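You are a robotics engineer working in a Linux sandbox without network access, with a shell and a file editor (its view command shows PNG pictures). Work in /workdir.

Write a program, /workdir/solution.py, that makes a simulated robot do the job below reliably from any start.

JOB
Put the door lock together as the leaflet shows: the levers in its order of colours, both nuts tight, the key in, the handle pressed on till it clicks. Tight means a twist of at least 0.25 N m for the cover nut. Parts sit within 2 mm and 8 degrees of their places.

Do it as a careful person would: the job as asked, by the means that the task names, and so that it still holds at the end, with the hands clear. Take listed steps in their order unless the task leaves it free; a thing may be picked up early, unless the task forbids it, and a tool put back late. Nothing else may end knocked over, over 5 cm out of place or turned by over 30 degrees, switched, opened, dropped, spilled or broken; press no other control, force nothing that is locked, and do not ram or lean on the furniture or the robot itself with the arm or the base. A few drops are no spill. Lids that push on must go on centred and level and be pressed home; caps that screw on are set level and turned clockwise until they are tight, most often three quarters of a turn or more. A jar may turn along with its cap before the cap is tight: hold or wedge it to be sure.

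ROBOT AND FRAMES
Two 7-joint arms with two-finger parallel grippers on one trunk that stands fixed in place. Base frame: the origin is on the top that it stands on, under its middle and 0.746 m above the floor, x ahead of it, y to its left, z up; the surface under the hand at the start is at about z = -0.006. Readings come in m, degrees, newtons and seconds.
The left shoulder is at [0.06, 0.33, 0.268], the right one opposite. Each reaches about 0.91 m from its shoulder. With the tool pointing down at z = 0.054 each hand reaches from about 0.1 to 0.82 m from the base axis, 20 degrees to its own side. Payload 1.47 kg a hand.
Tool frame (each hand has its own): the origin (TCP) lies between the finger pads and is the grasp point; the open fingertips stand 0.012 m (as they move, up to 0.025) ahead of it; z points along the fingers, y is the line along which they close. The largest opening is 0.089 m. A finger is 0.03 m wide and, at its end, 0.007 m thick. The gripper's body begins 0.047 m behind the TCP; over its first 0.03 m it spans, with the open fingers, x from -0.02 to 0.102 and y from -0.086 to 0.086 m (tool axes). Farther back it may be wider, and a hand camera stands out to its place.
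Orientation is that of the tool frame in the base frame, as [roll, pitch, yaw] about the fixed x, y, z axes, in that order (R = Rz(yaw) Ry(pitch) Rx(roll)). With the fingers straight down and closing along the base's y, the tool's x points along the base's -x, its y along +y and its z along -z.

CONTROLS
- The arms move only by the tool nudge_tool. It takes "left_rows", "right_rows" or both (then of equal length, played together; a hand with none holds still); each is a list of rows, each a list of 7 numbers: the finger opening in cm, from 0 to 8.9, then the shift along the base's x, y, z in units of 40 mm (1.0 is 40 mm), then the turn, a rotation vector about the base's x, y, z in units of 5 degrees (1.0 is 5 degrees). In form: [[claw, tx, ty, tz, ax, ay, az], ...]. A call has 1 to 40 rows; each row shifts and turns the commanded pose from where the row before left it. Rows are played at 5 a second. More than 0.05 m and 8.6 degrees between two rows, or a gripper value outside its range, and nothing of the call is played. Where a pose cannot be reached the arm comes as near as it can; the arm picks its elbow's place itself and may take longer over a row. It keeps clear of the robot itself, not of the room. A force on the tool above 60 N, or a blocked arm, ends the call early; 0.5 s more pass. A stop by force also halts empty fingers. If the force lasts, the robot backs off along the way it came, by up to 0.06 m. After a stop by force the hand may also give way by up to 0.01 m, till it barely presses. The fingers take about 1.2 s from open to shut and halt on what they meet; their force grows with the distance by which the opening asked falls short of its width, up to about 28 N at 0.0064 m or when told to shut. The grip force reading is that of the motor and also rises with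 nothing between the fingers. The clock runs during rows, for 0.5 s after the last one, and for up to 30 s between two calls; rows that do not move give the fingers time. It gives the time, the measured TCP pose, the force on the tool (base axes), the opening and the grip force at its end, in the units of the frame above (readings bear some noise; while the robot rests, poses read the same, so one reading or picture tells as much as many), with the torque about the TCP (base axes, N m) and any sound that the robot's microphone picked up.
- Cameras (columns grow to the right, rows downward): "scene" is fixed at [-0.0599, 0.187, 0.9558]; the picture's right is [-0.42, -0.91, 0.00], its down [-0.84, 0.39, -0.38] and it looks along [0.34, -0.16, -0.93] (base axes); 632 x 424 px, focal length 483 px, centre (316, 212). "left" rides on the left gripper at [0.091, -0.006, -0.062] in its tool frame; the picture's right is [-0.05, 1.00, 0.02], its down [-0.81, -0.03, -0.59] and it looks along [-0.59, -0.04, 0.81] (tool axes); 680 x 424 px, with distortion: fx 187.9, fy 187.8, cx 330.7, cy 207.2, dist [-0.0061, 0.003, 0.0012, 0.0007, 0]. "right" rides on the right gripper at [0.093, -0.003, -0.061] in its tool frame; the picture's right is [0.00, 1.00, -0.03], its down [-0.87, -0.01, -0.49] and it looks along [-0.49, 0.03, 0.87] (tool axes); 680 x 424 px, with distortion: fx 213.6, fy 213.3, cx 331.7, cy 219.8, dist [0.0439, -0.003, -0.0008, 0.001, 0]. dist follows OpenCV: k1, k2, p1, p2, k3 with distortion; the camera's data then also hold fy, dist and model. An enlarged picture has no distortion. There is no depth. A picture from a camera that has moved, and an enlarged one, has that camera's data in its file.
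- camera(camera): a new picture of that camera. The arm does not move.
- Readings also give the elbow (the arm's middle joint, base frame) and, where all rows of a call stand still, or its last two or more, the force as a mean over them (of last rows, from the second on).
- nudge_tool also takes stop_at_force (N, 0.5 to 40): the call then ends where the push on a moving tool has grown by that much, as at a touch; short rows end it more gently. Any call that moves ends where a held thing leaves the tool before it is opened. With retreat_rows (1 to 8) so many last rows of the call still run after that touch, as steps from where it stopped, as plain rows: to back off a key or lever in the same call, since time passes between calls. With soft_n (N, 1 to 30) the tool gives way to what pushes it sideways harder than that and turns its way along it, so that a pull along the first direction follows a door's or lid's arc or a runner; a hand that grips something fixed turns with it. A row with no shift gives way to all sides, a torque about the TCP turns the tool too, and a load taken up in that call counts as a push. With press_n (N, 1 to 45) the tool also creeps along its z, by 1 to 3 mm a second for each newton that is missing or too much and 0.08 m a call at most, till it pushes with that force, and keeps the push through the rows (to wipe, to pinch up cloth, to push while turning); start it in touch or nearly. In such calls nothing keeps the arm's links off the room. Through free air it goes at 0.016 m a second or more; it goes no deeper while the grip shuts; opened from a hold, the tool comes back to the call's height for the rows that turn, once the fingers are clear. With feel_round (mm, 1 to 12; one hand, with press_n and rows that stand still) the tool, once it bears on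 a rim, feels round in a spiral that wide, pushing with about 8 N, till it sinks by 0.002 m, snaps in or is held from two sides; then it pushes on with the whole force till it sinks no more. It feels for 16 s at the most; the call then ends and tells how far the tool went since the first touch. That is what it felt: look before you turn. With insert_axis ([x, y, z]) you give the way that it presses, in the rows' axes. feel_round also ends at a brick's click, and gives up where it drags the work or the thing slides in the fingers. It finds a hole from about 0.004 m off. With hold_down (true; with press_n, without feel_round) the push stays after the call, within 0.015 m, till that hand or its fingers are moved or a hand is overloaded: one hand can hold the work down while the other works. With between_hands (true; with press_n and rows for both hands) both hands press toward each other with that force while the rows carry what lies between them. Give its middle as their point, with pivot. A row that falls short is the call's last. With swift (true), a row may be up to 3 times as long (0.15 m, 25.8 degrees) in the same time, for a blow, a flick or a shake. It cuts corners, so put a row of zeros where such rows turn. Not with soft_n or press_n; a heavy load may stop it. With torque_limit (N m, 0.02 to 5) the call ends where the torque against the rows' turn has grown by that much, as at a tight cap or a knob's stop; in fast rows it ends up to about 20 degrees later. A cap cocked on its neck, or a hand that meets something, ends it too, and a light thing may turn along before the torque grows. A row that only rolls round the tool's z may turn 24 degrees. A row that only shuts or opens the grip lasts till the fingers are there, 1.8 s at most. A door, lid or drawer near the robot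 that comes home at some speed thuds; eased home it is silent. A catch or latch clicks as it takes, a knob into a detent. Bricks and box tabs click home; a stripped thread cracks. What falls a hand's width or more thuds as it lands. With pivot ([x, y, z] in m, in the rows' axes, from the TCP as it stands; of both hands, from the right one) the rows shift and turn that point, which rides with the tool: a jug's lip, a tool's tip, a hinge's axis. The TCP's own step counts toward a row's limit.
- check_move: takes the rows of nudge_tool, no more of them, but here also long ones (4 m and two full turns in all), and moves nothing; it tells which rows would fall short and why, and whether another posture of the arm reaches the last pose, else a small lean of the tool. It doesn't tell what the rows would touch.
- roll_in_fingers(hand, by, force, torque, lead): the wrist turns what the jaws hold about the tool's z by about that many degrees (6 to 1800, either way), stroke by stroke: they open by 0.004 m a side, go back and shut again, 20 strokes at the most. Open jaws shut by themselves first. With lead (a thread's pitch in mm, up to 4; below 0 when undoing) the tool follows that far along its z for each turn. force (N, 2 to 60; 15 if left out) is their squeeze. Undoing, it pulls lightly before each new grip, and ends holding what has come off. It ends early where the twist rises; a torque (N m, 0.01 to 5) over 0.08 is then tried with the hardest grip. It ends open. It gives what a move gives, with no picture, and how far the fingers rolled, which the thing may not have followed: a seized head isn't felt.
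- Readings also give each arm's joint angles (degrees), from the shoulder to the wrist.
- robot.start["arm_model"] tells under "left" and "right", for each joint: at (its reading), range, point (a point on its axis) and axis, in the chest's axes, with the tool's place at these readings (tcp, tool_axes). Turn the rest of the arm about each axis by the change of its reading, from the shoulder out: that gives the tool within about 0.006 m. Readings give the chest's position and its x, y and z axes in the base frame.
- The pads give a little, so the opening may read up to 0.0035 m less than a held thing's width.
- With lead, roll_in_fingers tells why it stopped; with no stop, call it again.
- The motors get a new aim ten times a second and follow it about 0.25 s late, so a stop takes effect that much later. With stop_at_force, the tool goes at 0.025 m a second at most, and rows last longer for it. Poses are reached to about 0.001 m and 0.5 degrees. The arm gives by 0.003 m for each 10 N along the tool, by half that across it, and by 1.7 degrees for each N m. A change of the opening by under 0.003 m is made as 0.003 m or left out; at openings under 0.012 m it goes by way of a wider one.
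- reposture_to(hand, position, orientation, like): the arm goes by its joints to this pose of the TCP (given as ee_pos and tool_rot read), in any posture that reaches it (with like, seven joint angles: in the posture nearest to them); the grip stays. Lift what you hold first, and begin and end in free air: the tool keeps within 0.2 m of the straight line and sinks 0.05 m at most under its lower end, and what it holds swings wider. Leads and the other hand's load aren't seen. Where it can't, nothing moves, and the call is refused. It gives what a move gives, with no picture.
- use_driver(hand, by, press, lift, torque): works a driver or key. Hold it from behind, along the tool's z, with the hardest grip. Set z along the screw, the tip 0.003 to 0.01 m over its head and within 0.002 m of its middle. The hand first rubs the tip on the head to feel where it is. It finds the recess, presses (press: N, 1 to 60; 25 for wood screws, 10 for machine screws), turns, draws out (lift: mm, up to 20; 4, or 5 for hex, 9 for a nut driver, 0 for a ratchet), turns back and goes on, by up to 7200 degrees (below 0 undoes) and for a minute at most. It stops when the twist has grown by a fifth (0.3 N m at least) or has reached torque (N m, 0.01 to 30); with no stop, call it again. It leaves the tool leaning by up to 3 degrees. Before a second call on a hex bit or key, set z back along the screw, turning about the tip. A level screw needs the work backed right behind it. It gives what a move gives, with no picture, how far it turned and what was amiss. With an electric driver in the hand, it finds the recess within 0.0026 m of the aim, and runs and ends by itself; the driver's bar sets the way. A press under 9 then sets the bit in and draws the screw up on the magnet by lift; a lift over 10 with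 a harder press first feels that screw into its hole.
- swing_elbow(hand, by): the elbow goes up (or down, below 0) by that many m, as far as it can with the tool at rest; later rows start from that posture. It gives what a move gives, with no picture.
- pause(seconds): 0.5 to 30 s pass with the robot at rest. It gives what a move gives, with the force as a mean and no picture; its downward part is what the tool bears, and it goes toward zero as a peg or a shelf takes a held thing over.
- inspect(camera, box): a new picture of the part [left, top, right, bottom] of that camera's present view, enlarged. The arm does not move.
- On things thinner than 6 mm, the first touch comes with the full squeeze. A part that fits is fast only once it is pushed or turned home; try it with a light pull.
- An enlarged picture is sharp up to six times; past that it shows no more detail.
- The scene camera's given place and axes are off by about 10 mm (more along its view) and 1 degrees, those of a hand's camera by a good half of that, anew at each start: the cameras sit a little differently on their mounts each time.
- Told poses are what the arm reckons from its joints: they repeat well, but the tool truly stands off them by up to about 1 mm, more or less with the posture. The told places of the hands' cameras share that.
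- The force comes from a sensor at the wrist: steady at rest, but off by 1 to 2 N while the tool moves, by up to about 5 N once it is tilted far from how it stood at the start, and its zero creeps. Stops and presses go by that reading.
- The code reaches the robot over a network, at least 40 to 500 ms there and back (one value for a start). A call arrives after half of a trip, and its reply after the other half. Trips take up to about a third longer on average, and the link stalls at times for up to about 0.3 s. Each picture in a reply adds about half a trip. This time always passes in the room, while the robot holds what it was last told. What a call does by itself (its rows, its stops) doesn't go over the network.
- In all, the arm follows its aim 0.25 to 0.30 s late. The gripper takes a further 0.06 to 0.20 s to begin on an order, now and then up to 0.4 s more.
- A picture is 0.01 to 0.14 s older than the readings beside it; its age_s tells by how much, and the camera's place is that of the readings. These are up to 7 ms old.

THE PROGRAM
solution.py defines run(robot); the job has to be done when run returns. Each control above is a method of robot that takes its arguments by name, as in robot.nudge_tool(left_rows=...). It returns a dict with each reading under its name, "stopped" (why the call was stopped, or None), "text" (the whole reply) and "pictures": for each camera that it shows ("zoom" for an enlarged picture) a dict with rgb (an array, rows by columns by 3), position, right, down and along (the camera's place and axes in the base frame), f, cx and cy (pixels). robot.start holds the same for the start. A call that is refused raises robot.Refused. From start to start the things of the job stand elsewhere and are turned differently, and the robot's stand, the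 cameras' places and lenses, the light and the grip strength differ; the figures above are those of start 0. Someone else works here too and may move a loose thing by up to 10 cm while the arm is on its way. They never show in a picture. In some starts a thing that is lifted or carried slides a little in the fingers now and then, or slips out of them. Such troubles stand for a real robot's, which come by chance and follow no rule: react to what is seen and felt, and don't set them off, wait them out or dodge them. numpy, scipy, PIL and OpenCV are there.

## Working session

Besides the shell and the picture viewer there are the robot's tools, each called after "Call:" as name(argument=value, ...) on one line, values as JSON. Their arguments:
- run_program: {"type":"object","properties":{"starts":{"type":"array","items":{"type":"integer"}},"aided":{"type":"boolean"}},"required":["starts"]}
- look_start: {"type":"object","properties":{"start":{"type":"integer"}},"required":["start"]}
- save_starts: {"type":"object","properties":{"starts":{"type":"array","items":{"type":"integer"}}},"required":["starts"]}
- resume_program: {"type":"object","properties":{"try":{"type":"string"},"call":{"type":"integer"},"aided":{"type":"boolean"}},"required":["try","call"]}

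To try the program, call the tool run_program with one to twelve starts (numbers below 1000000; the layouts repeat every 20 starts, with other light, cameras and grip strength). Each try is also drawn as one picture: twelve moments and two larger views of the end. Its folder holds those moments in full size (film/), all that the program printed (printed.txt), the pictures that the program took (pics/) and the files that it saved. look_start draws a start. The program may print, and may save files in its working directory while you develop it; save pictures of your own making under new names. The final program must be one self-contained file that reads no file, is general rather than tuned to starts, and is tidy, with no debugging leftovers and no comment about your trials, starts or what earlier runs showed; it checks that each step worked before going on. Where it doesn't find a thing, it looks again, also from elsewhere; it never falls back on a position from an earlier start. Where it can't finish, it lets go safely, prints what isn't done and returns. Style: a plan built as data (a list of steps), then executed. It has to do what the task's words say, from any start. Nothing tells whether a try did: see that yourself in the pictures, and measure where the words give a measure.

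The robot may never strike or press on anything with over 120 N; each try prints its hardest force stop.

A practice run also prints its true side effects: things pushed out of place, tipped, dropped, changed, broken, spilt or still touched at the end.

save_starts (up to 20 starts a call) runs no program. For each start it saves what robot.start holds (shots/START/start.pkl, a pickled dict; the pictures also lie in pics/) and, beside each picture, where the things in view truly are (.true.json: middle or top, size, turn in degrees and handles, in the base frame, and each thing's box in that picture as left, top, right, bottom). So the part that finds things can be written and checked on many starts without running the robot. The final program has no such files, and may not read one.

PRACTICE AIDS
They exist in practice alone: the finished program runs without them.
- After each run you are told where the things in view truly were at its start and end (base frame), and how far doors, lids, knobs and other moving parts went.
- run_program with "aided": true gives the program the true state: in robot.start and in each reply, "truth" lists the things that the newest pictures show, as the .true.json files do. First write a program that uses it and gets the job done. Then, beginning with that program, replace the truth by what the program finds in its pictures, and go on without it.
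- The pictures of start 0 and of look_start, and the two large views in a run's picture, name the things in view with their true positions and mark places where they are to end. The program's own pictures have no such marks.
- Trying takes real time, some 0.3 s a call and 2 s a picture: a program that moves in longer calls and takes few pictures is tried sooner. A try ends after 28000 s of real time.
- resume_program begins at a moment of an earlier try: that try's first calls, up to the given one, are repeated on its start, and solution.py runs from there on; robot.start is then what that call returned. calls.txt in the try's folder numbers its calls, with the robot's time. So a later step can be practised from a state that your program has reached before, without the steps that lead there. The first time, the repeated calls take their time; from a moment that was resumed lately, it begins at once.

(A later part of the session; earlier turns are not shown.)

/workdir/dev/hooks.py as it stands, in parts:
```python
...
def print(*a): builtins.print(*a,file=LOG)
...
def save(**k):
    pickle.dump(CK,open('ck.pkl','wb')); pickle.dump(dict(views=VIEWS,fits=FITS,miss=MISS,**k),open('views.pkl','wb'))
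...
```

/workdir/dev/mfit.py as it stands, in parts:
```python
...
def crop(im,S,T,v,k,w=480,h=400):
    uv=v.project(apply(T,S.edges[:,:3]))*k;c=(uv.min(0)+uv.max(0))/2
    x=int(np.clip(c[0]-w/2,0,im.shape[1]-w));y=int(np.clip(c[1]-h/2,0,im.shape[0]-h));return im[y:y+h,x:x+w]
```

View /workdir/runs/070_start195/film.png

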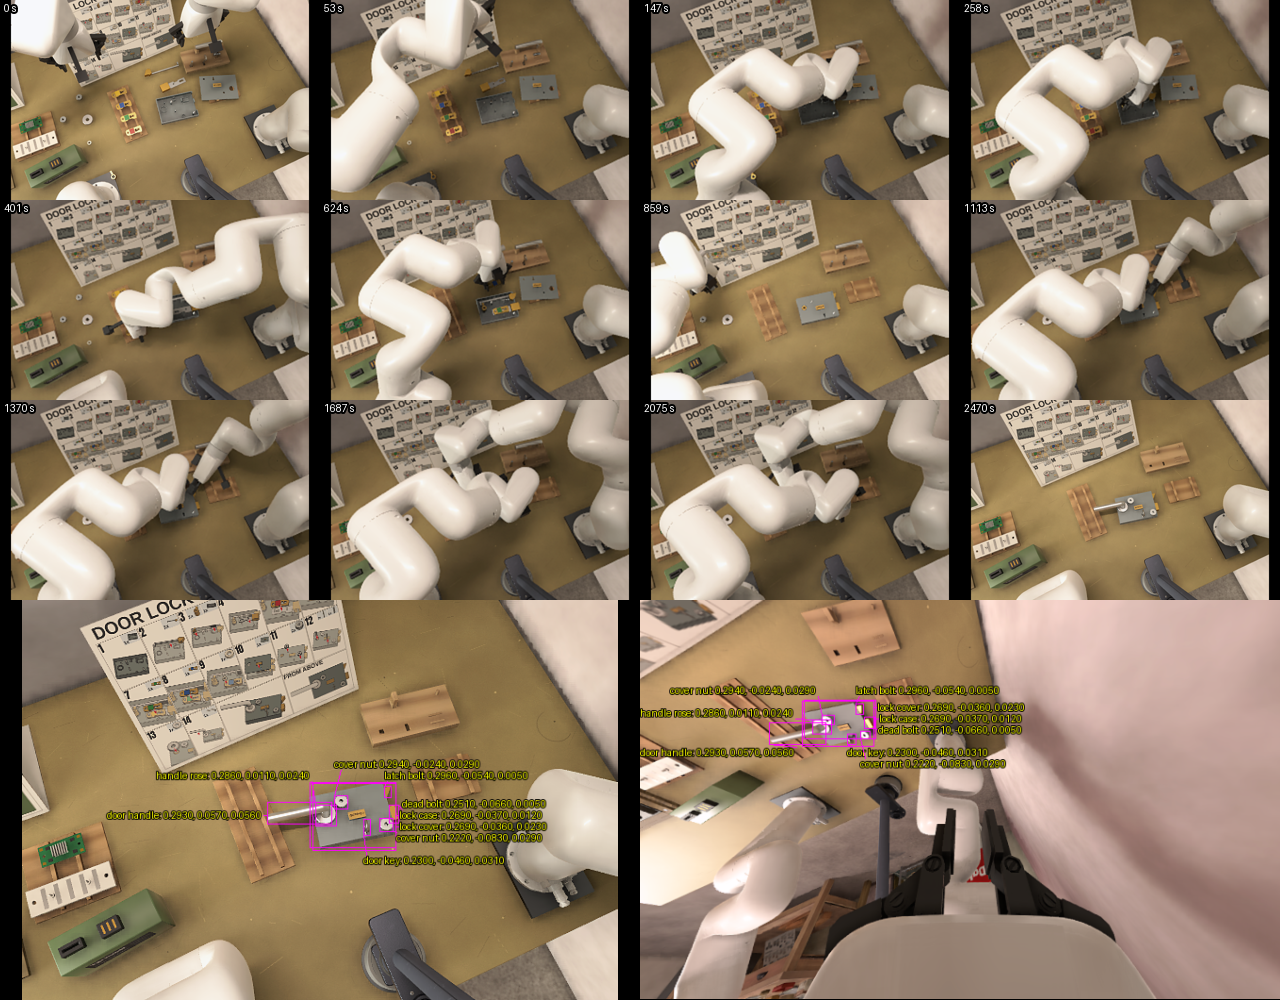

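```bash
cd /workdir && python3 - <<'P'
L=[l.split() for l in open('runs/070_start195/calls.txt')]
t=[float(l[1]) for l in L]
row=[]
for i in range(1,len(L)):
    if 950<t[i]<2330:
        if L[i][3]!='nudge_tool':
            if len(row)>8: print(int(t[i]),' '.join(row))
            row=[]
        else: row.append('%.1f'%(t[i]-t[i-1]))
P
grep -h "torque_limit" runs/069_start175/log.txt | sed 's/.*F//' | cut -c1-170 | tail -9; for f in runs/06[89]_start*/log.txt; do echo -n "$(echo $f|cut -c15-17): "; grep -h "torque_limit" $f | awk '{s=/stopped/?"S":"."; if(/: 0.5/) s=(s=="S"?"H":"h"); printf s}END{print ""}'; done
```

```text
1077 2.2 1.8 2.2 1.5 2.2 1.6 2.2 1.4 2.2 1.4 2.3 1.4 2.2 1.4 2.3 1.4 2.2
1109 1.2 1.9 2.2 1.4 2.2 1.4 2.3 1.5 2.2 1.6 2.2 1.4 2.3 1.6 2.2 1.4 2.3
1141 1.2 1.4 2.3 1.5 2.2 1.6 2.3 1.4 2.2 1.7 2.2 1.4 2.2 1.6 2.3 1.2 2.2
1172 1.2 1.6 2.2 1.4 2.3 1.6 2.2 1.2 2.2 1.6 2.3 1.4 2.2 1.4 2.2 1.4 2.3
1204 1.2 1.5 2.2 1.4 2.2 1.4 2.2 1.3 2.2 1.4 2.3 1.4 2.3 1.6 2.2 1.4 2.4
1234 1.2 1.6 2.0 1.2 2.3 1.6 2.0 1.2 2.2 1.7 2.0 1.2 2.2 1.7 2.0 1.2 2.2
1264 1.2 1.5 2.2 1.2 2.1 1.6 2.2 1.5 2.0 1.4 2.2 1.2 2.0 1.5 2.2 1.6 2.1
1280 1.2 1.4 3.0 1.5 2.2 1.6 1.2 1.3 1.2
1348 1.7 3.2 1.5 2.2 1.4 4.5 1.4 2.3 1.6 4.0 1.5 2.2 1.7 3.6 1.4 2.3 1.4 3.1 1.2 2.2 1.6 3.0 1.2 2.2 1.7 3.0 1.2 2.2 1.1 1.6 1.3 1.4 1.2
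1429 1.8 4.5 1.4 2.2 1.6 4.5 1.4 2.2 1.4 4.1 1.4 2.2 1.6 4.4 1.5 2.2 1.6 3.5 1.4 2.3 1.4 3.5 1.4 2.3 1.6 3.4 1.4 2.2 1.1 1.4 2.9 1.4 2.0 1.4 2.3 1.4 2.4
1485 1.8 3.7 1.4 2.0 1.5 3.2 1.4 2.0 1.4 4.2 1.4 2.1 1.7 4.0 1.2 2.0 1.6 2.9 1.4 2.0 1.7 1.2 1.8 1.2 1.6 1.6 1.5 2.0
1594 2.2 1.6 2.0 1.2 2.4 1.6 2.0 1.4 2.3 1.6 2.2 1.8 2.3 1.4 2.0 1.9 2.2
1625 1.2 1.6 2.2 1.2 2.0 1.4 2.3 1.4 2.0 1.4 2.2 1.4 2.0 1.8 2.3 1.4 2.0
1657 1.3 1.6 2.2 1.2 2.2 1.5 2.3 1.5 2.3 1.6 2.2 1.3 2.2 1.6 2.3 1.4 2.3
1686 1.2 1.5 2.0 1.4 2.1 1.3 2.1 1.2 2.2 1.8 2.0 1.3 2.0 1.4 2.1 1.4 2.0
1718 1.2 1.6 2.2 1.4 2.3 1.6 2.2 1.4 2.2 1.4 2.3 1.4 2.2 1.4 2.2 1.4 2.3
1748 1.2 1.6 2.0 1.2 2.4 1.4 2.0 1.3 2.2 1.6 2.0 1.4 2.2 1.5 2.0 1.4 2.2
1780 1.3 1.6 2.2 1.3 2.2 1.4 2.2 1.4 2.3 1.6 2.2 1.4 2.3 1.6 2.3 1.4 2.4
1816 1.2 1.4 3.4 1.4 2.2 1.5 3.1 1.4 2.3 1.6 3.4 1.2 2.3 1.6 3.4 1.5 2.3
1841 1.2 1.6 3.5 1.4 2.0 1.6 3.5 1.4 2.0 1.4 1.3 1.4 1.2
1935 1.8 4.0 1.2 2.1 1.6 4.1 1.4 2.0 1.7 4.0 1.2 2.1 1.4 4.0 1.5 2.1 1.7 3.4 1.4 2.2 1.7 3.4 1.4 2.0 1.6 3.5 1.4 2.0 1.0 1.5 3.3 1.3 2.2 1.4 3.5 1.4 2.2 1.6 3.4 1.3 2.2 1.6 1.3 1.4 1.2
2005 1.8 3.2 1.2 2.3 1.6 4.0 1.5 2.3 1.6 4.0 1.3 2.3 1.6 4.0 1.4 2.4 1.6 3.4 1.2 2.2 1.4 3.5 1.4 2.2 1.4 3.4 1.5 2.4 1.0 1.4 1.3 1.4 1.5
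2115 1.6 4.1 1.4 2.2 1.4 4.1 1.2 2.2 1.4 4.4 1.3 2.2 2.4 4.1 2.2 2.2 1.6 3.2 1.4 2.2 1.4 3.1 1.4 2.2 1.6 3.5 1.4 2.2 1.1 1.6 3.0 1.4 2.2 1.7 3.4 1.2 2.3 1.6 1.4 1.4 1.4 1.6 1.7 1.4 2.0 1.2
2198 1.8 3.6 1.6 2.2 1.4 3.7 1.4 2.0 1.6 3.4 1.2 2.0 1.6 4.0 1.4 2.2 1.6 3.2 1.2 2.1 1.6 1.4 1.2 1.4 1.8 1.6 1.4 2.0
 [ 3.   1.5 -0.6] {'torque_limit': 0.25} 
 [ 2.9  1.6 -0.5] {'torque_limit': 0.25} 
 [ 2.9  1.6 -0.6] {'torque_limit': 0.25} 
 [ 2.4 -0.9 -0.4] {'torque_limit': 0.25} stopped in row 3 (left hand): the torque grew by the amount asked; the commanded pose is now the measured one
 [ 0.3 -0.4 -0.4] {'torque_limit': 0.5} 
 [-0.2 -0.1 -0.2] {'torque_limit': 0.5} 
 [ 0.2  0.6 -0.5] {'torque_limit': 0.5} 
 [-2.1  0.7  0.3] {'torque_limit': 0.5} 
 [ 2.   0.  -0.3] {'torque_limit': 0.25} stopped in row 2 (left hand): the torque grew by the amount asked; the commanded pose is now the measured one
146: .........................ShhhhS.........................ShhhhS
149: 
150: .............................ShhhhS.............................SShhhhS
163: .....................SHHHHS.....................SHHHHS
164: .........................ShhhhS.........................ShhhhS
178: ......................ShhhhS......................Shhhh..S
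162: ...........................ShhhhS.............................Shhhh.S
167: ...........................ShhhhS...........................ShhhhS
168: .........................Shhhh..............ShhhhS.........................Shhhh.S
169: ..........................ShhhhS..........................ShhhhS
171: ........................SHHHHS........................SHHHHS
175: ............................ShhhhS............................ShhhhS
176: .........................ShhhhS.........................ShhhhS
180: ......................SHHHHS......................SHHHHS
```

```bash
cd /workdir && ls -la solution.py && wc -l solution.py && ls -d */ && ls tries 2>/dev/null | tail -12; head -40 solution.py
```

```text
-rw-r--r-- 1 agent agent 123214 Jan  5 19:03 solution.py
2577 solution.py
dev/
pics/
runs/
shots/
src/
start0/
"""Assembles the mortice lock as its leaflet shows.

The hand cameras find the parts and measure them against drawings of their edges. The plan is a list of
steps, each of which picks one part, seats it, and checks the result. Lengths are in mm, angles in degrees.
"""
import contextlib
import functools
import itertools
import re
from dataclasses import dataclass, field, replace

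import cv2
import numpy as np
from scipy.spatial.transform import Rotation


# ---------------------------------------------------------------- geometry

def rotation(axis, angle):
    """4 x 4 turn (or a stack of them) about the x, y or z axis (0, 1, 2)."""
    a = np.radians(np.asarray(angle, float))
    T = np.tile(np.eye(4), a.shape + (1, 1))
    i, j = (axis + 1) % 3, (axis + 2) % 3
    T[..., i, i] = T[..., j, j] = np.cos(a)
    T[..., j, i] = np.sin(a)
    T[..., i, j] = -np.sin(a)
    return T


def pose(x=0.0, y=0.0, z=0.0, yaw=0.0):
    T = rotation(2, yaw)
    T[:3, 3] = x, y, z
    return T


def twist(v):
    """Pose from a shift and a rotation vector."""
    T = pose(*v[:3])
    T[:3, :3] = cv2.Rodrigues(np.radians(np.asarray(v[3:6], float)))[0]
    return T
```

Call:
run_program(starts=[184,186,187,189,190])

```text
start 184: the simulator could not run this start; take another

start 186: the simulator could not run this start; take another

start 187: the simulator could not run this start; take another

start 189: the simulator could not run this start; take another

start 190: the simulator could not run this start; take another
```

```bash
cd /workdir && df -h . /tmp && du -sh runs shots dev pics 2>/dev/null; ls runs | tail -12; free -m; ps aux --sort=-%cpu | head -8
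```

```text
Filesystem      Size  Used Avail Use% Mounted on
/dev/vda        252G   20G   62G  24% /
/dev/vda        252G   20G   62G  24% /
18G	runs
145M	shots
90M	dev
4.0K	pics
069_start176
069_start180
070_start181
070_start182
070_start183
070_start185
070_start195
071_start184
071_start186
071_start187
071_start189
071_start190
               total        used        free      shared  buff/cache   available
Mem:            3984         375        3379          13         501        3609
Swap:              0           0           0
USER       PID %CPU %MEM    VSZ   RSS TTY      STAT START   TIME COMMAND
root         1  0.3  0.4  70176 16536 ?        S<Ll Jan04   7:39 /process_api --firecracker-init --addr 0.0.0.0:2024 --max-ws-buffer-size 32768 --block-local-connections --log-vsock-port 5002 --control-vsock-port 5001 --listen-vsock-port 2024 --tcp-readiness-only --auth-required
root     21084  0.3  0.0      0     0 ?        I    18:58   0:22 [kdamond.0]
root        51  0.1  0.0      0     0 ?        S    Jan04   2:46 [kswapd0]
root     21769  0.0  0.0      0     0 ?        I    20:28   0:00 [kworker/1:1-cgroup_pidlist_destroy]
root     22045  0.0  0.0      0     0 ?        I    20:44   0:00 [kworker/0:2-virtio_vsock]
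root     21709  0.0  0.0      0     0 ?        I    19:57   0:00 [kworker/0:1-cgroup_pidlist_destroy]
```

```bash
cd /workdir && ls -laR runs/071_start184 | head -20; ls runs/070_start181 runs/070_start181/film
```

```text
runs/071_start184:
total 164
drwxr-xr-x   4 agent agent   4096 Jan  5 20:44 .
drwxr-xr-x 168 agent agent   4096 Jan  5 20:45 ..
drwxr-xr-x   2 agent agent  20480 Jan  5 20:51 .link
drwxr-xr-x   2 agent agent  12288 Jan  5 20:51 pics
-rw-r--r--   1 agent agent      0 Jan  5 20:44 printed.txt
-rw-r--r--   1 agent agent 123214 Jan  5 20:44 solution.py

runs/071_start184/.link:
total 2132
drwxr-xr-x 2 agent agent 20480 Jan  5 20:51 .
drwxr-xr-x 4 agent agent  4096 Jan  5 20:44 ..
-rw-r--r-- 1 agent agent  3122 Jan  1  1970 answer0
-rw-r--r-- 1 agent agent    86 Jan  1  1970 answer1
-rw-r--r-- 1 agent agent   166 Jan  1  1970 answer10
-rw-r--r-- 1 agent agent  1661 Jan  1  1970 answer100
-rw-r--r-- 1 agent agent  2157 Jan  1  1970 answer101
-rw-r--r-- 1 agent agent  1825 Jan  1  1970 answer102
-rw-r--r-- 1 agent agent  1657 Jan  1  1970 answer103
runs/070_start181:
calls.txt
film
film.png
pics
printed.txt
solution.py

runs/070_start181/film:
00_0s.png
01_41s.png
02_138s.png
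03_197s.png
04_309s.png
05_427s.png
06_656s.png
07_902s.png
08_1112s.png
09_1302s.png
10_1601s.png
11_1832s.png
```

Call:
run_program(starts=[193,194])

```text
start 193: the program ran to its end; ended at 1540 s after 907 calls; force stops 0; side effects: none; picture: runs/072_start193/film.png
truly, at the start (base frame, m): lock case middle [0.341, 0.101, 0.012], turned -80.0 degrees; red lock lever middle [0.362, 0.259, 0.009], turned 97.0 degrees; yellow lock lever middle [0.302, 0.256, 0.009], turned -92.0 degrees; green lock lever middle [0.257, 0.262, 0.009], turned 70.0 degrees; blue lock lever middle [0.415, 0.246, 0.009], turned -72.0 degrees; latch bolt middle [0.453, 0.059, 0.002], turned -89.0 degrees; dead bolt middle [0.498, 0.023, 0.002], turned -89.0 degrees; brass follower middle [0.572, 0.304, 0.004], turned -171.0 degrees; nylon spacer middle [0.424, 0.33, -0.005], turned -72.0 degrees; handle rose middle [0.498, 0.259, -0.004], turned -70.0 degrees; lock cover middle [0.278, -0.164, 0.014], turned -83.0 degrees; square spindle middle [0.39, -0.139, 0.024], turned -175.0 degrees; door key middle [0.407, -0.191, 0.033], turned -72.0 degrees; coil spring middle [0.427, -0.252, 0.019], turned 114.0 degrees; cover nut middle [0.21, 0.358, 0.002], turned 60.0 degrees; cover nut middle [0.482, 0.208, 0.002], turned 57.0 degrees
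truly, at the end (base frame, m): lock case middle [0.347, 0.101, 0.012], turned -80.0 degrees; red lock lever middle [0.338, 0.086, 0.0], turned -80.0 degrees; blue lock lever middle [0.337, 0.086, 0.009], turned -80.0 degrees; latch bolt middle [0.38, 0.095, 0.004], turned -80.0 degrees; dead bolt middle [0.341, 0.066, 0.005], turned -80.0 degrees; brass follower middle [0.354, 0.155, 0.007], turned -79.0 degrees; nylon spacer middle [0.334, 0.109, 0.013], turned 13.0 degrees; handle rose middle [0.346, 0.154, 0.024], turned 1.0 degrees; lock cover middle [0.346, 0.102, 0.024], turned -80.0 degrees; door key middle [0.312, 0.078, 0.032], turned -80.0 degrees; cover nut middle [0.367, 0.123, 0.03], turned 135.0 degrees; cover nut middle [0.319, 0.039, 0.03], turned 41.0 degrees; door handle middle [0.336, 0.201, 0.058], turned -78.0 degrees
Setback: the left hand did not get there: stopped in row 6 (left hand): the held thing left the tool; the commanded pose is now the measured one.
Setback: the left arm was stopped: stopped (left hand): the held thing left the tool; the commanded pose is now the measured one.
The lock is together.

start 194: the program ran to its end; ended at 1996 s after 1008 calls; force stops 0; side effects: none; picture: runs/072_start194/film.png
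truly, at the start (base frame, m): lock case middle [0.275, -0.082, 0.01], turned -64.0 degrees; red lock lever middle [0.317, 0.125, 0.008], turned -76.0 degrees; yellow lock lever middle [0.214, 0.09, 0.008], turned -70.0 degrees; green lock lever middle [0.372, 0.143, 0.008], turned -71.0 degrees; blue lock lever middle [0.266, 0.107, 0.008], turned -71.0 degrees; latch bolt middle [0.393, -0.078, 0.0], turned -96.0 degrees; dead bolt middle [0.463, -0.03, 0.001], turned -91.0 degrees; brass follower middle [0.378, 0.033, 0.003], turned 27.0 degrees; nylon spacer middle [0.364, 0.222, -0.006], turned -113.0 degrees; handle rose middle [0.294, 0.262, -0.005], turned -53.0 degrees; lock cover middle [0.234, -0.36, 0.014], turned -111.0 degrees; square spindle middle [0.363, -0.226, 0.022], turned -150.0 degrees; door key middle [0.378, -0.277, 0.031], turned -74.0 degrees; coil spring middle [0.396, -0.336, 0.017], turned 102.0 degrees; cover nut middle [0.535, 0.147, 0.0], turned 119.0 degrees; door handle middle [0.422, -0.29, 0.038], turned -71.0 degrees
truly, at the end (base frame, m): lock case middle [0.283, -0.078, 0.01], turned -65.0 degrees; red lock lever middle [0.278, -0.094, -0.001], turned -65.0 degrees; yellow lock lever middle [0.277, -0.094, 0.002], turned -65.0 degrees; green lock lever middle [0.277, -0.094, 0.005], turned -65.0 degrees; blue lock lever middle [0.277, -0.095, 0.008], turned -67.0 degrees; latch bolt middle [0.315, -0.075, 0.003], turned -66.0 degrees; dead bolt middle [0.285, -0.111, 0.003], turned -66.0 degrees; brass follower middle [0.276, -0.027, 0.006], turned -65.0 degrees; nylon spacer middle [0.268, -0.075, 0.012], turned 30.0 degrees; handle rose middle [0.269, -0.03, 0.022], turned 136.0 degrees; lock cover middle [0.284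, -0.078, 0.022], turned -65.0 degrees; square spindle middle [0.269, -0.03, 0.021], turned -65.0 degrees; door key middle [0.259, -0.109, 0.03], turned -65.0 degrees; coil spring middle [0.323, -0.104, 0.005], turned -65.0 degrees; cover nut middle [0.272, -0.143, 0.028], turned 31.0 degrees; cover nut middle [0.297, -0.053, 0.028], turned 148.0 degrees
Setback: the latch bolt is not where it should be.
Setback: the right hand did not get there: stopped in row 4 (right hand): the held thing left the tool; the commanded pose is now the measured one.
Setback: the left hand did not get there: stopped in row 5 (left hand): the held thing left the tool; the commanded pose is now the measured one.
Setback: the left arm was stopped: stopped (left hand): the held thing left the tool; the commanded pose is now the measured one.
The lock is together.
```

```bash
cd /workdir && ls -la --time-style=full-iso runs/072_start193 runs/072_start194 | head -30; ps aux --sort=-%cpu | head -5
```

```text
runs/072_start193:
total 1832
drwxr-xr-x   4 agent agent    4096 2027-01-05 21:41:26.318031916 +0000 .
drwxr-xr-x 170 agent agent    4096 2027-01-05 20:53:45.697911260 +0000 ..
-rw-r--r--   1 agent agent   20178 1970-01-01 00:00:00.000000000 +0000 calls.txt
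drwxr-xr-x   2 agent agent    4096 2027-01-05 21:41:26.250031913 +0000 film
-rw-r--r--   1 agent agent 1691037 1970-01-01 00:00:00.000000000 +0000 film.png
drwxr-xr-x   2 agent agent   20480 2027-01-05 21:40:29.616441607 +0000 pics
-rw-r--r--   1 agent agent     298 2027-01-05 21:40:53.755280452 +0000 printed.txt
-rw-r--r--   1 agent agent  123214 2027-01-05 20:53:45.701374332 +0000 solution.py

runs/072_start194:
total 1576
drwxr-xr-x   4 agent agent    4096 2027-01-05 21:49:12.870051595 +0000 .
drwxr-xr-x 170 agent agent    4096 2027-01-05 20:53:45.697911260 +0000 ..
-rw-r--r--   1 agent agent   22639 1970-01-01 00:00:00.000000000 +0000 calls.txt
drwxr-xr-x   2 agent agent    4096 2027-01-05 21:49:12.794051591 +0000 film
-rw-r--r--   1 agent agent 1417490 1970-01-01 00:00:00.000000000 +0000 film.png
drwxr-xr-x   2 agent agent   20480 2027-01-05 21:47:53.110048230 +0000 pics
-rw-r--r--   1 agent agent     497 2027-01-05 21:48:38.510050145 +0000 printed.txt
-rw-r--r--   1 agent agent  123214 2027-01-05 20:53:44.817241009 +0000 solution.py
USER       PID %CPU %MEM    VSZ   RSS TTY      STAT START   TIME COMMAND
root         1  0.3  0.4  70072 16748 ?        S<Ll Jan04   7:51 /process_api --firecracker-init --addr 0.0.0.0:2024 --max-ws-buffer-size 32768 --block-local-connections --log-vsock-port 5002 --control-vsock-port 5001 --listen-vsock-port 2024 --tcp-readiness-only --auth-required
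root     21084  0.3  0.0      0     0 ?        I    18:58   0:33 [kdamond.0]
root        51  0.1  0.0      0     0 ?        S    Jan04   2:46 [kswapd0]
```

View /workdir/runs/072_start193/film.png

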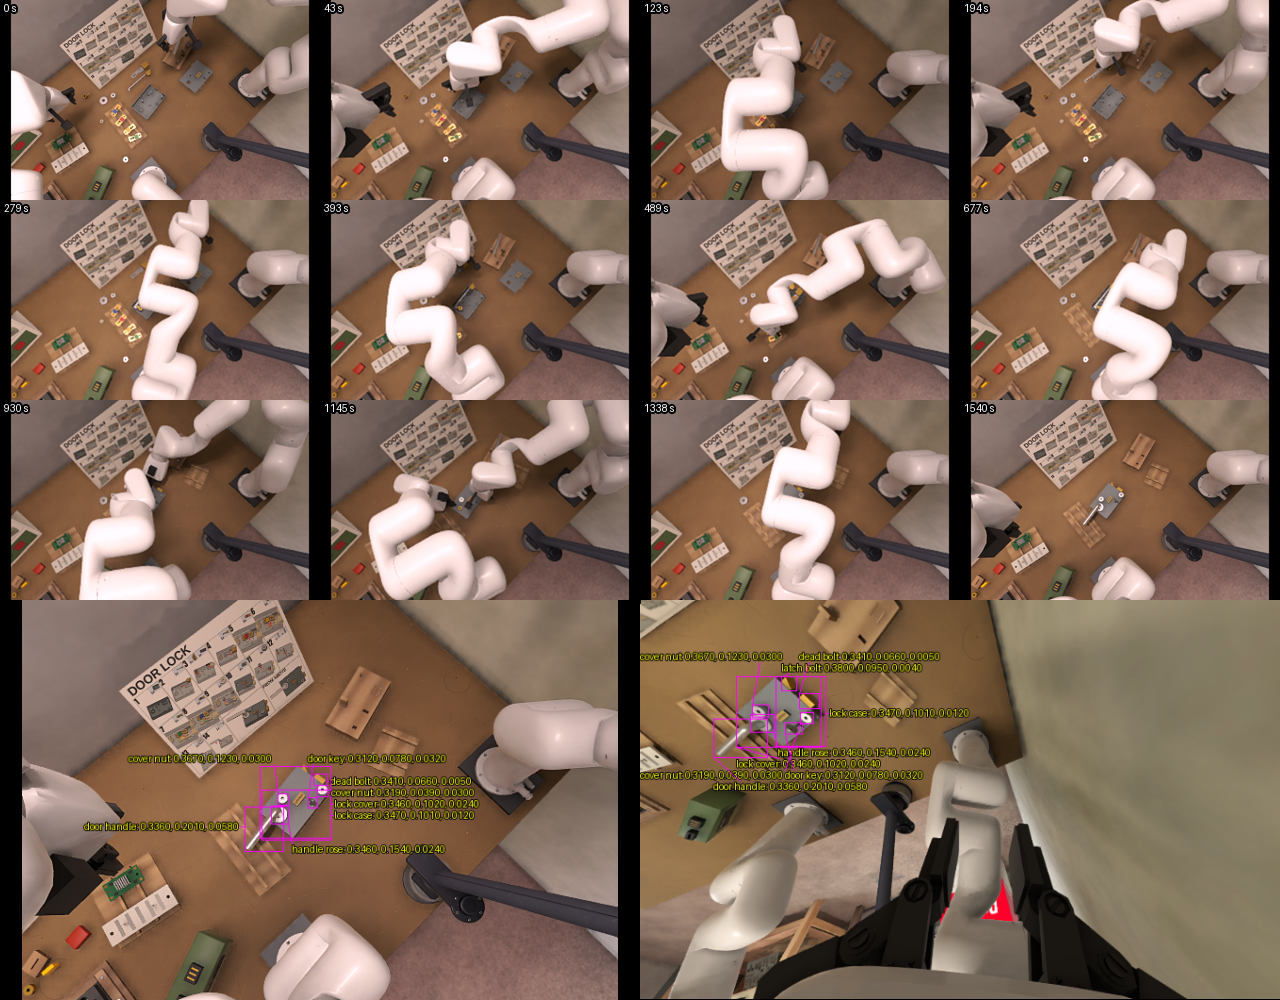

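View /workdir/runs/072_start194/film.png

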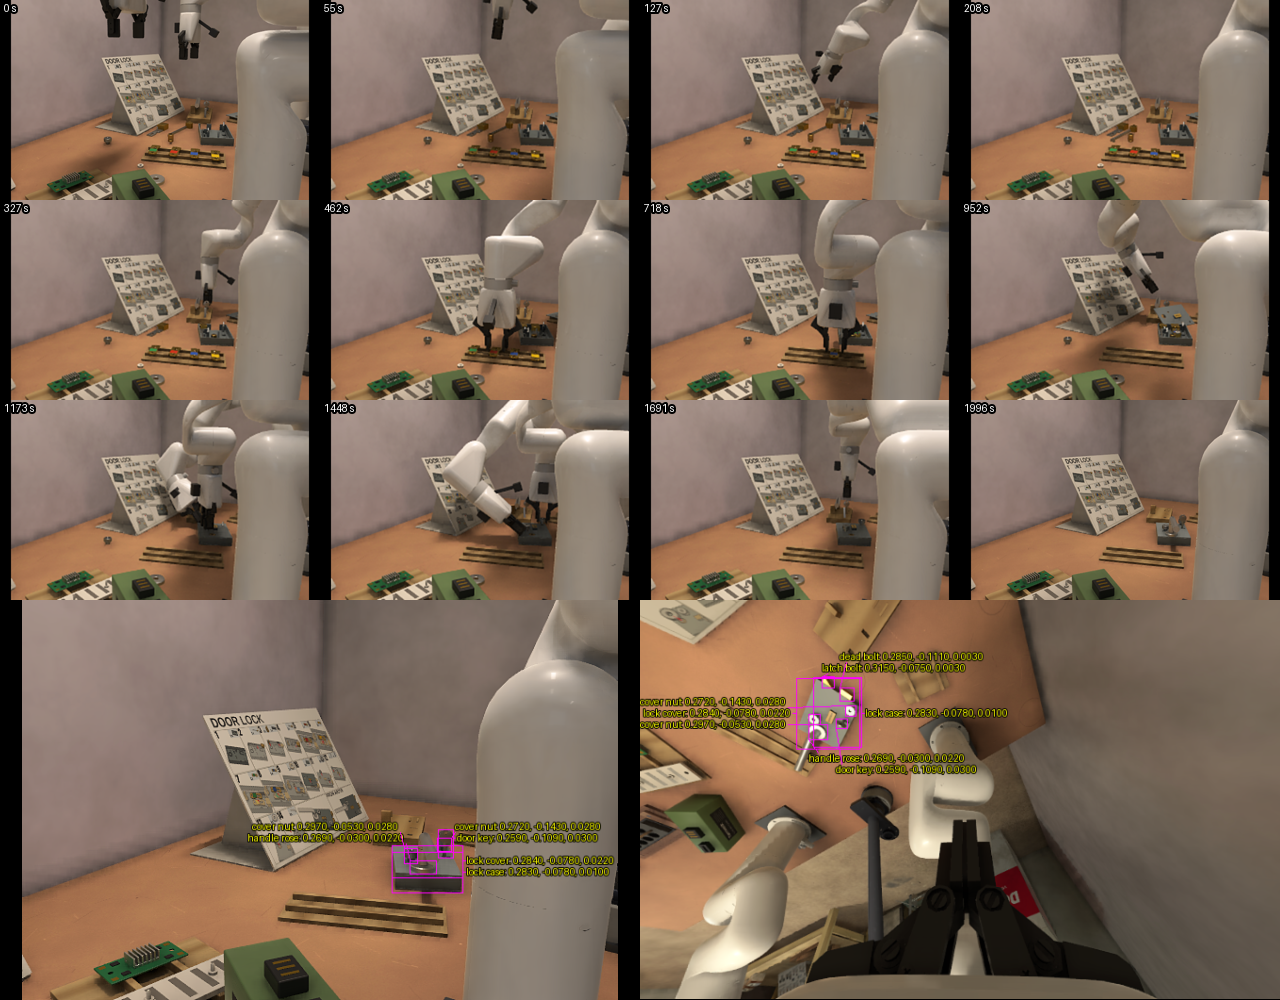

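Call:
run_program(starts=[197,199,206])

```text
start 197: the program ran to its end; ended at 4066 s after 2390 calls; force stops 0; side effects: none; picture: runs/073_start197/film.png
truly, at the start (base frame, m): lock case middle [0.277, 0.012, 0.016], turned -96.0 degrees; red lock lever middle [0.192, 0.245, 0.012], turned -92.0 degrees; yellow lock lever middle [0.242, 0.242, 0.012], turned -95.0 degrees; green lock lever middle [0.295, 0.249, 0.012], turned 85.0 degrees; blue lock lever middle [0.356, 0.243, 0.012], turned 87.0 degrees; latch bolt middle [0.404, 0.002, 0.006], turned -116.0 degrees; dead bolt middle [0.434, 0.175, 0.006], turned -80.0 degrees; brass follower middle [0.275, 0.336, 0.008], turned -96.0 degrees; nylon spacer middle [0.336, 0.339, -0.001], turned -116.0 degrees; handle rose middle [0.491, 0.266, 0.0], turned -58.0 degrees; lock cover middle [0.319, -0.169, 0.018], turned -84.0 degrees; square spindle middle [0.414, -0.136, 0.027], turned 5.0 degrees; door key middle [0.413, -0.187, 0.035], turned -91.0 degrees; coil spring middle [0.412, -0.242, 0.022], turned 87.0 degrees; cover nut middle [0.45, 0.401, 0.006], turned 97.0 degrees; cover nut middle [0.461, 0.334, 0.006], turned 113.0 degrees
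truly, at the end (base frame, m): lock case middle [0.288, 0.029, 0.016], turned -105.0 degrees; yellow lock lever middle [0.274, 0.02, 0.007], turned -104.0 degrees; green lock lever middle [0.274, 0.02, 0.01], turned -106.0 degrees; blue lock lever middle [0.274, 0.019, 0.013], turned -105.0 degrees; latch bolt middle [0.314, 0.01, 0.009], turned -106.0 degrees; dead bolt middle [0.269, 0.001, 0.009], turned -106.0 degrees; brass follower middle [0.315, 0.071, 0.011], turned -107.0 degrees; nylon spacer middle [0.279, 0.04, 0.017], turned -176.0 degrees; handle rose middle [0.308, 0.074, 0.027], turned 167.0 degrees; lock cover middle [0.288, 0.029, 0.027], turned -104.0 degrees; door key middle [0.252, 0.021, 0.034], turned -104.0 degrees; cover nut middle [0.314, 0.039, 0.033], turned -12.0 degrees; cover nut middle [0.239, -0.013, 0.033], turned -156.0 degrees; door handle middle [0.321, 0.117, 0.059], turned -107.0 degrees
Setback: the right arm was stopped: stopped (right hand): the held thing left the tool; the commanded pose is now the measured one.
Setback: the third lever is not where it should be.
Setback: the third lever is hemmed in.
Setback: the cover sits askew in the fingers.
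Setback: the second nut does not come tight.
Setback: the second nut does not come tight.
Setback: the second nut does not come tight.
Setback: the second nut does not come tight.
The lock is together.

start 199: the program ran to its end; ended at 1338 s after 849 calls; force stops 0; side effects: none; picture: runs/073_start199/film.png
truly, at the start (base frame, m): lock case middle [0.277, 0.055, 0.018], turned -86.0 degrees; red lock lever middle [0.166, 0.198, 0.015], turned 97.0 degrees; yellow lock lever middle [0.347, 0.222, 0.015], turned 97.0 degrees; green lock lever middle [0.226, 0.206, 0.015], turned 97.0 degrees; blue lock lever middle [0.286, 0.214, 0.015], turned 97.0 degrees; latch bolt middle [0.369, 0.023, 0.008], turned -78.0 degrees; dead bolt middle [0.45, 0.076, 0.008], turned -85.0 degrees; brass follower middle [0.473, 0.209, 0.011], turned -14.0 degrees; nylon spacer middle [0.418, 0.186, 0.001], turned -98.0 degrees; handle rose middle [0.349, 0.314, 0.002], turned -112.0 degrees; lock cover middle [0.215, -0.167, 0.02], turned 96.0 degrees; square spindle middle [0.353, -0.195, 0.03], turned 6.0 degrees; door key middle [0.37, -0.246, 0.039], turned -84.0 degrees; coil spring middle [0.39, -0.305, 0.025], turned 109.0 degrees; cover nut middle [0.447, 0.352, 0.008], turned 68.0 degrees; cover nut middle [0.224, 0.33, 0.008], turned 111.0 degrees
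truly, at the end (base frame, m): lock case middle [0.279, 0.056, 0.018], turned -87.0 degrees; red lock lever middle [0.268, 0.043, 0.006], turned -87.0 degrees; yellow lock lever middle [0.268, 0.043, 0.009], turned -87.0 degrees; green lock lever middle [0.268, 0.043, 0.012], turned -87.0 degrees; blue lock lever middle [0.268, 0.042, 0.015], turned -87.0 degrees; latch bolt middle [0.31, 0.046, 0.011], turned -87.0 degrees; dead bolt middle [0.269, 0.023, 0.011], turned -87.0 degrees; brass follower middle [0.291, 0.106, 0.013], turned -88.0 degrees; nylon spacer middle [0.267, 0.065, 0.019], turned -125.0 degrees; handle rose middle [0.283, 0.106, 0.03], turned 25.0 degrees; lock cover middle [0.279, 0.056, 0.03], turned -87.0 degrees; square spindle middle [0.283, 0.106, 0.029], turned 92.0 degrees; door key middle [0.246, 0.036, 0.038], turned -87.0 degrees; coil spring middle [0.308, 0.016, 0.013], turned 93.0 degrees; cover nut middle [0.301, 0.074, 0.036], turned -29.0 degrees; cover nut middle [0.244, -0.001, 0.036], turned 19.0 degrees
The lock is together.

start 206: the program ran to its end; ended at 1506 s after 992 calls; force stops 0; side effects: none; picture: runs/073_start206/film.png
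truly, at the start (base frame, m): lock case middle [0.242, -0.024, 0.015], turned -77.0 degrees; red lock lever middle [0.195, 0.169, 0.012], turned -84.0 degrees; yellow lock lever middle [0.245, 0.181, 0.012], turned -77.0 degrees; green lock lever middle [0.355, 0.206, 0.012], turned -77.0 degrees; blue lock lever middle [0.298, 0.193, 0.012], turned -85.0 degrees; latch bolt middle [0.387, -0.03, 0.005], turned -93.0 degrees; dead bolt middle [0.45, 0.063, 0.005], turned -68.0 degrees; brass follower middle [0.485, 0.198, 0.008], turned 168.0 degrees; nylon spacer middle [0.171, 0.298, -0.002], turned -106.0 degrees; handle rose middle [0.358, 0.303, -0.001], turned -46.0 degrees; lock cover middle [0.193, -0.219, 0.018], turned 97.0 degrees; square spindle middle [0.37, -0.167, 0.027], turned -3.0 degrees; door key middle [0.356, -0.217, 0.035], turned -106.0 degrees; coil spring middle [0.326, -0.261, 0.022], turned 69.0 degrees; cover nut middle [0.472, 0.309, 0.005], turned 105.0 degrees; cover nut middle [0.25, 0.341, 0.005], turned 90.0 degrees
truly, at the end (base frame, m): lock case middle [0.249, -0.02, 0.015], turned -76.0 degrees; red lock lever middle [0.241, -0.035, 0.003], turned -77.0 degrees; yellow lock lever middle [0.241, -0.035, 0.006], turned -77.0 degrees; green lock lever middle [0.241, -0.035, 0.009], turned -77.0 degrees; blue lock lever middle [0.241, -0.035, 0.012], turned -77.0 degrees; latch bolt middle [0.281, -0.024, 0.008], turned -76.0 degrees; dead bolt middle [0.245, -0.054, 0.008], turned -77.0 degrees; brass follower middle [0.252, 0.031, 0.01], turned -79.0 degrees; nylon spacer middle [0.235, -0.013, 0.016], turned -107.0 degrees; handle rose middle [0.244, 0.03, 0.027], turned 134.0 degrees; lock cover middle [0.249, -0.02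, 0.026], turned -76.0 degrees; square spindle middle [0.245, 0.03, 0.026], turned 102.0 degrees; door key middle [0.221, -0.044, 0.034], turned -76.0 degrees; coil spring middle [0.282, -0.053, 0.009], turned -76.0 degrees; cover nut middle [0.267, 0.002, 0.032], turned -48.0 degrees; cover nut middle [0.225, -0.081, 0.032], turned 53.0 degrees
Setback: the right arm was stopped: stopped (right hand): the held thing left the tool; the commanded pose is now the measured one.
Setback: the cover sits askew in the fingers.
Setback: the second nut is not where it should be.
Setback: the handle does not go in.
The lock is together.
```

```bash
cd /workdir && cmp solution.py runs/073_start206/solution.py && echo same && python3 -c "
from PIL import Image, ImageDraw
names=['070_start181','070_start185','073_start197','073_start199','073_start206']
out=Image.new('RGB',(1280,400*len(names)))
for i,n in enumerate(names):
    im=Image.open(f'runs/{n}/film.png').convert('RGB').crop((0,600,1280,1000))
    ImageDraw.Draw(im).text((30,5),n,fill=(255,255,255))
    out.paste(im,(0,400*i))
out.save('dev/ends_final.png')
"; for n in 070_start181 070_start182 070_start183 070_start185 070_start195; do echo == $n; cat runs/$n/printed.txt; done; grep -n -A48 'def tighten' solution.py | head -110
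```

```text
same
== 070_start181
Setback: the rose does not sit right.
The lock is together.
== 070_start182
The lock is together.
== 070_start183
Setback: the second nut is not where it should be.
The lock is together.
== 070_start185
Setback: the spacer is not where it should be.
The lock is together.
== 070_start195
Setback: the left hand did not get there: stopped in row 5 (left hand): the held thing left the tool; the commanded pose is now the measured one.
Setback: the fourth lever is not in the fingers.
Setback: the fourth lever has to be gripped anew.
Setback: the hand met something over the spacer.
Setback: the left arm was stopped: stopped (left hand): the held thing left the tool; the commanded pose is now the measured one.
Setback: the second nut does not come tight.
The lock is together.
2475:def tighten(bench, nut):
2476-    """One hand holds the lock down while the other turns the nut."""
2477-    set_in(bench, nut)
2478-    turner, holder = choose_stances(bench, nut)
2479-    arm, to_case = turner.arm, inv(bench.case.place)
2480-    arm.other.park()
2481-    arm.other.grip(0)
2482-    arm.calibrate()
2483-    arm.grip(nut.grips[0].width + 10)
2484-    with taking(turner):
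2485-        for over in (26, 0):
2486-            nut_height(bench, arm, nut)
2487-            arm.move(pose(z=over) @ bench.case.place @ to_case @ turner.tool, step=12)
2488-        with taking(holder):
2489-            hold_down(holder.arm, bench.case.place @ to_case @ holder.tool)
2490-            run_down(bench, arm, nut, to_case @ turner.tool)
2491-    measure_loose(bench, arm, bench.case)
2492-
2493-
2494-# ---------------------------------------------------------------- the plan
2495-
2496-@dataclass
2497-class Step:
2498-    text: str
2499-    action: callable
2500-    part: str = None
2501-
2502-
2503-def stand_clear(bench):
2504-    for arm in sorted(bench.arms, key=lambda arm: -norm(arm.joints - HOME[arm.hand])):
2505-        arm.park()
2506-
2507-
2508-PLAN = [
2509-    Step("find the case", find_case),
2510-    Step("read the leaflet", read_leaflet),
2511-    Step("find the parts", find_parts),
2512-    Step("put the latch bolt in", set_in, "latch bolt"),
2513-    Step("put the follower in", set_in, "follower"),
2514-    Step("put the spring in", set_in, "spring"),
2515-    Step("tuck the spring down", tuck_in, "spring"),
2516-    Step("put the dead bolt in", set_in, "dead bolt"),
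2517-    *(Step(f"put the {lever} in", set_in, lever) for lever in LEVERS),
2518-    Step("put the spacer on", set_in, "spacer"),
2519-    Step("put the cover on", set_in, "cover"),
2520-    Step("put the first nut on", set_in, "first nut"),
2521-    Step("tighten the first nut", tighten, "first nut"),
2522-    Step("put the second nut on", set_in, "second nut"),
2523-    Step("tighten the second nut", tighten, "second nut"),
```

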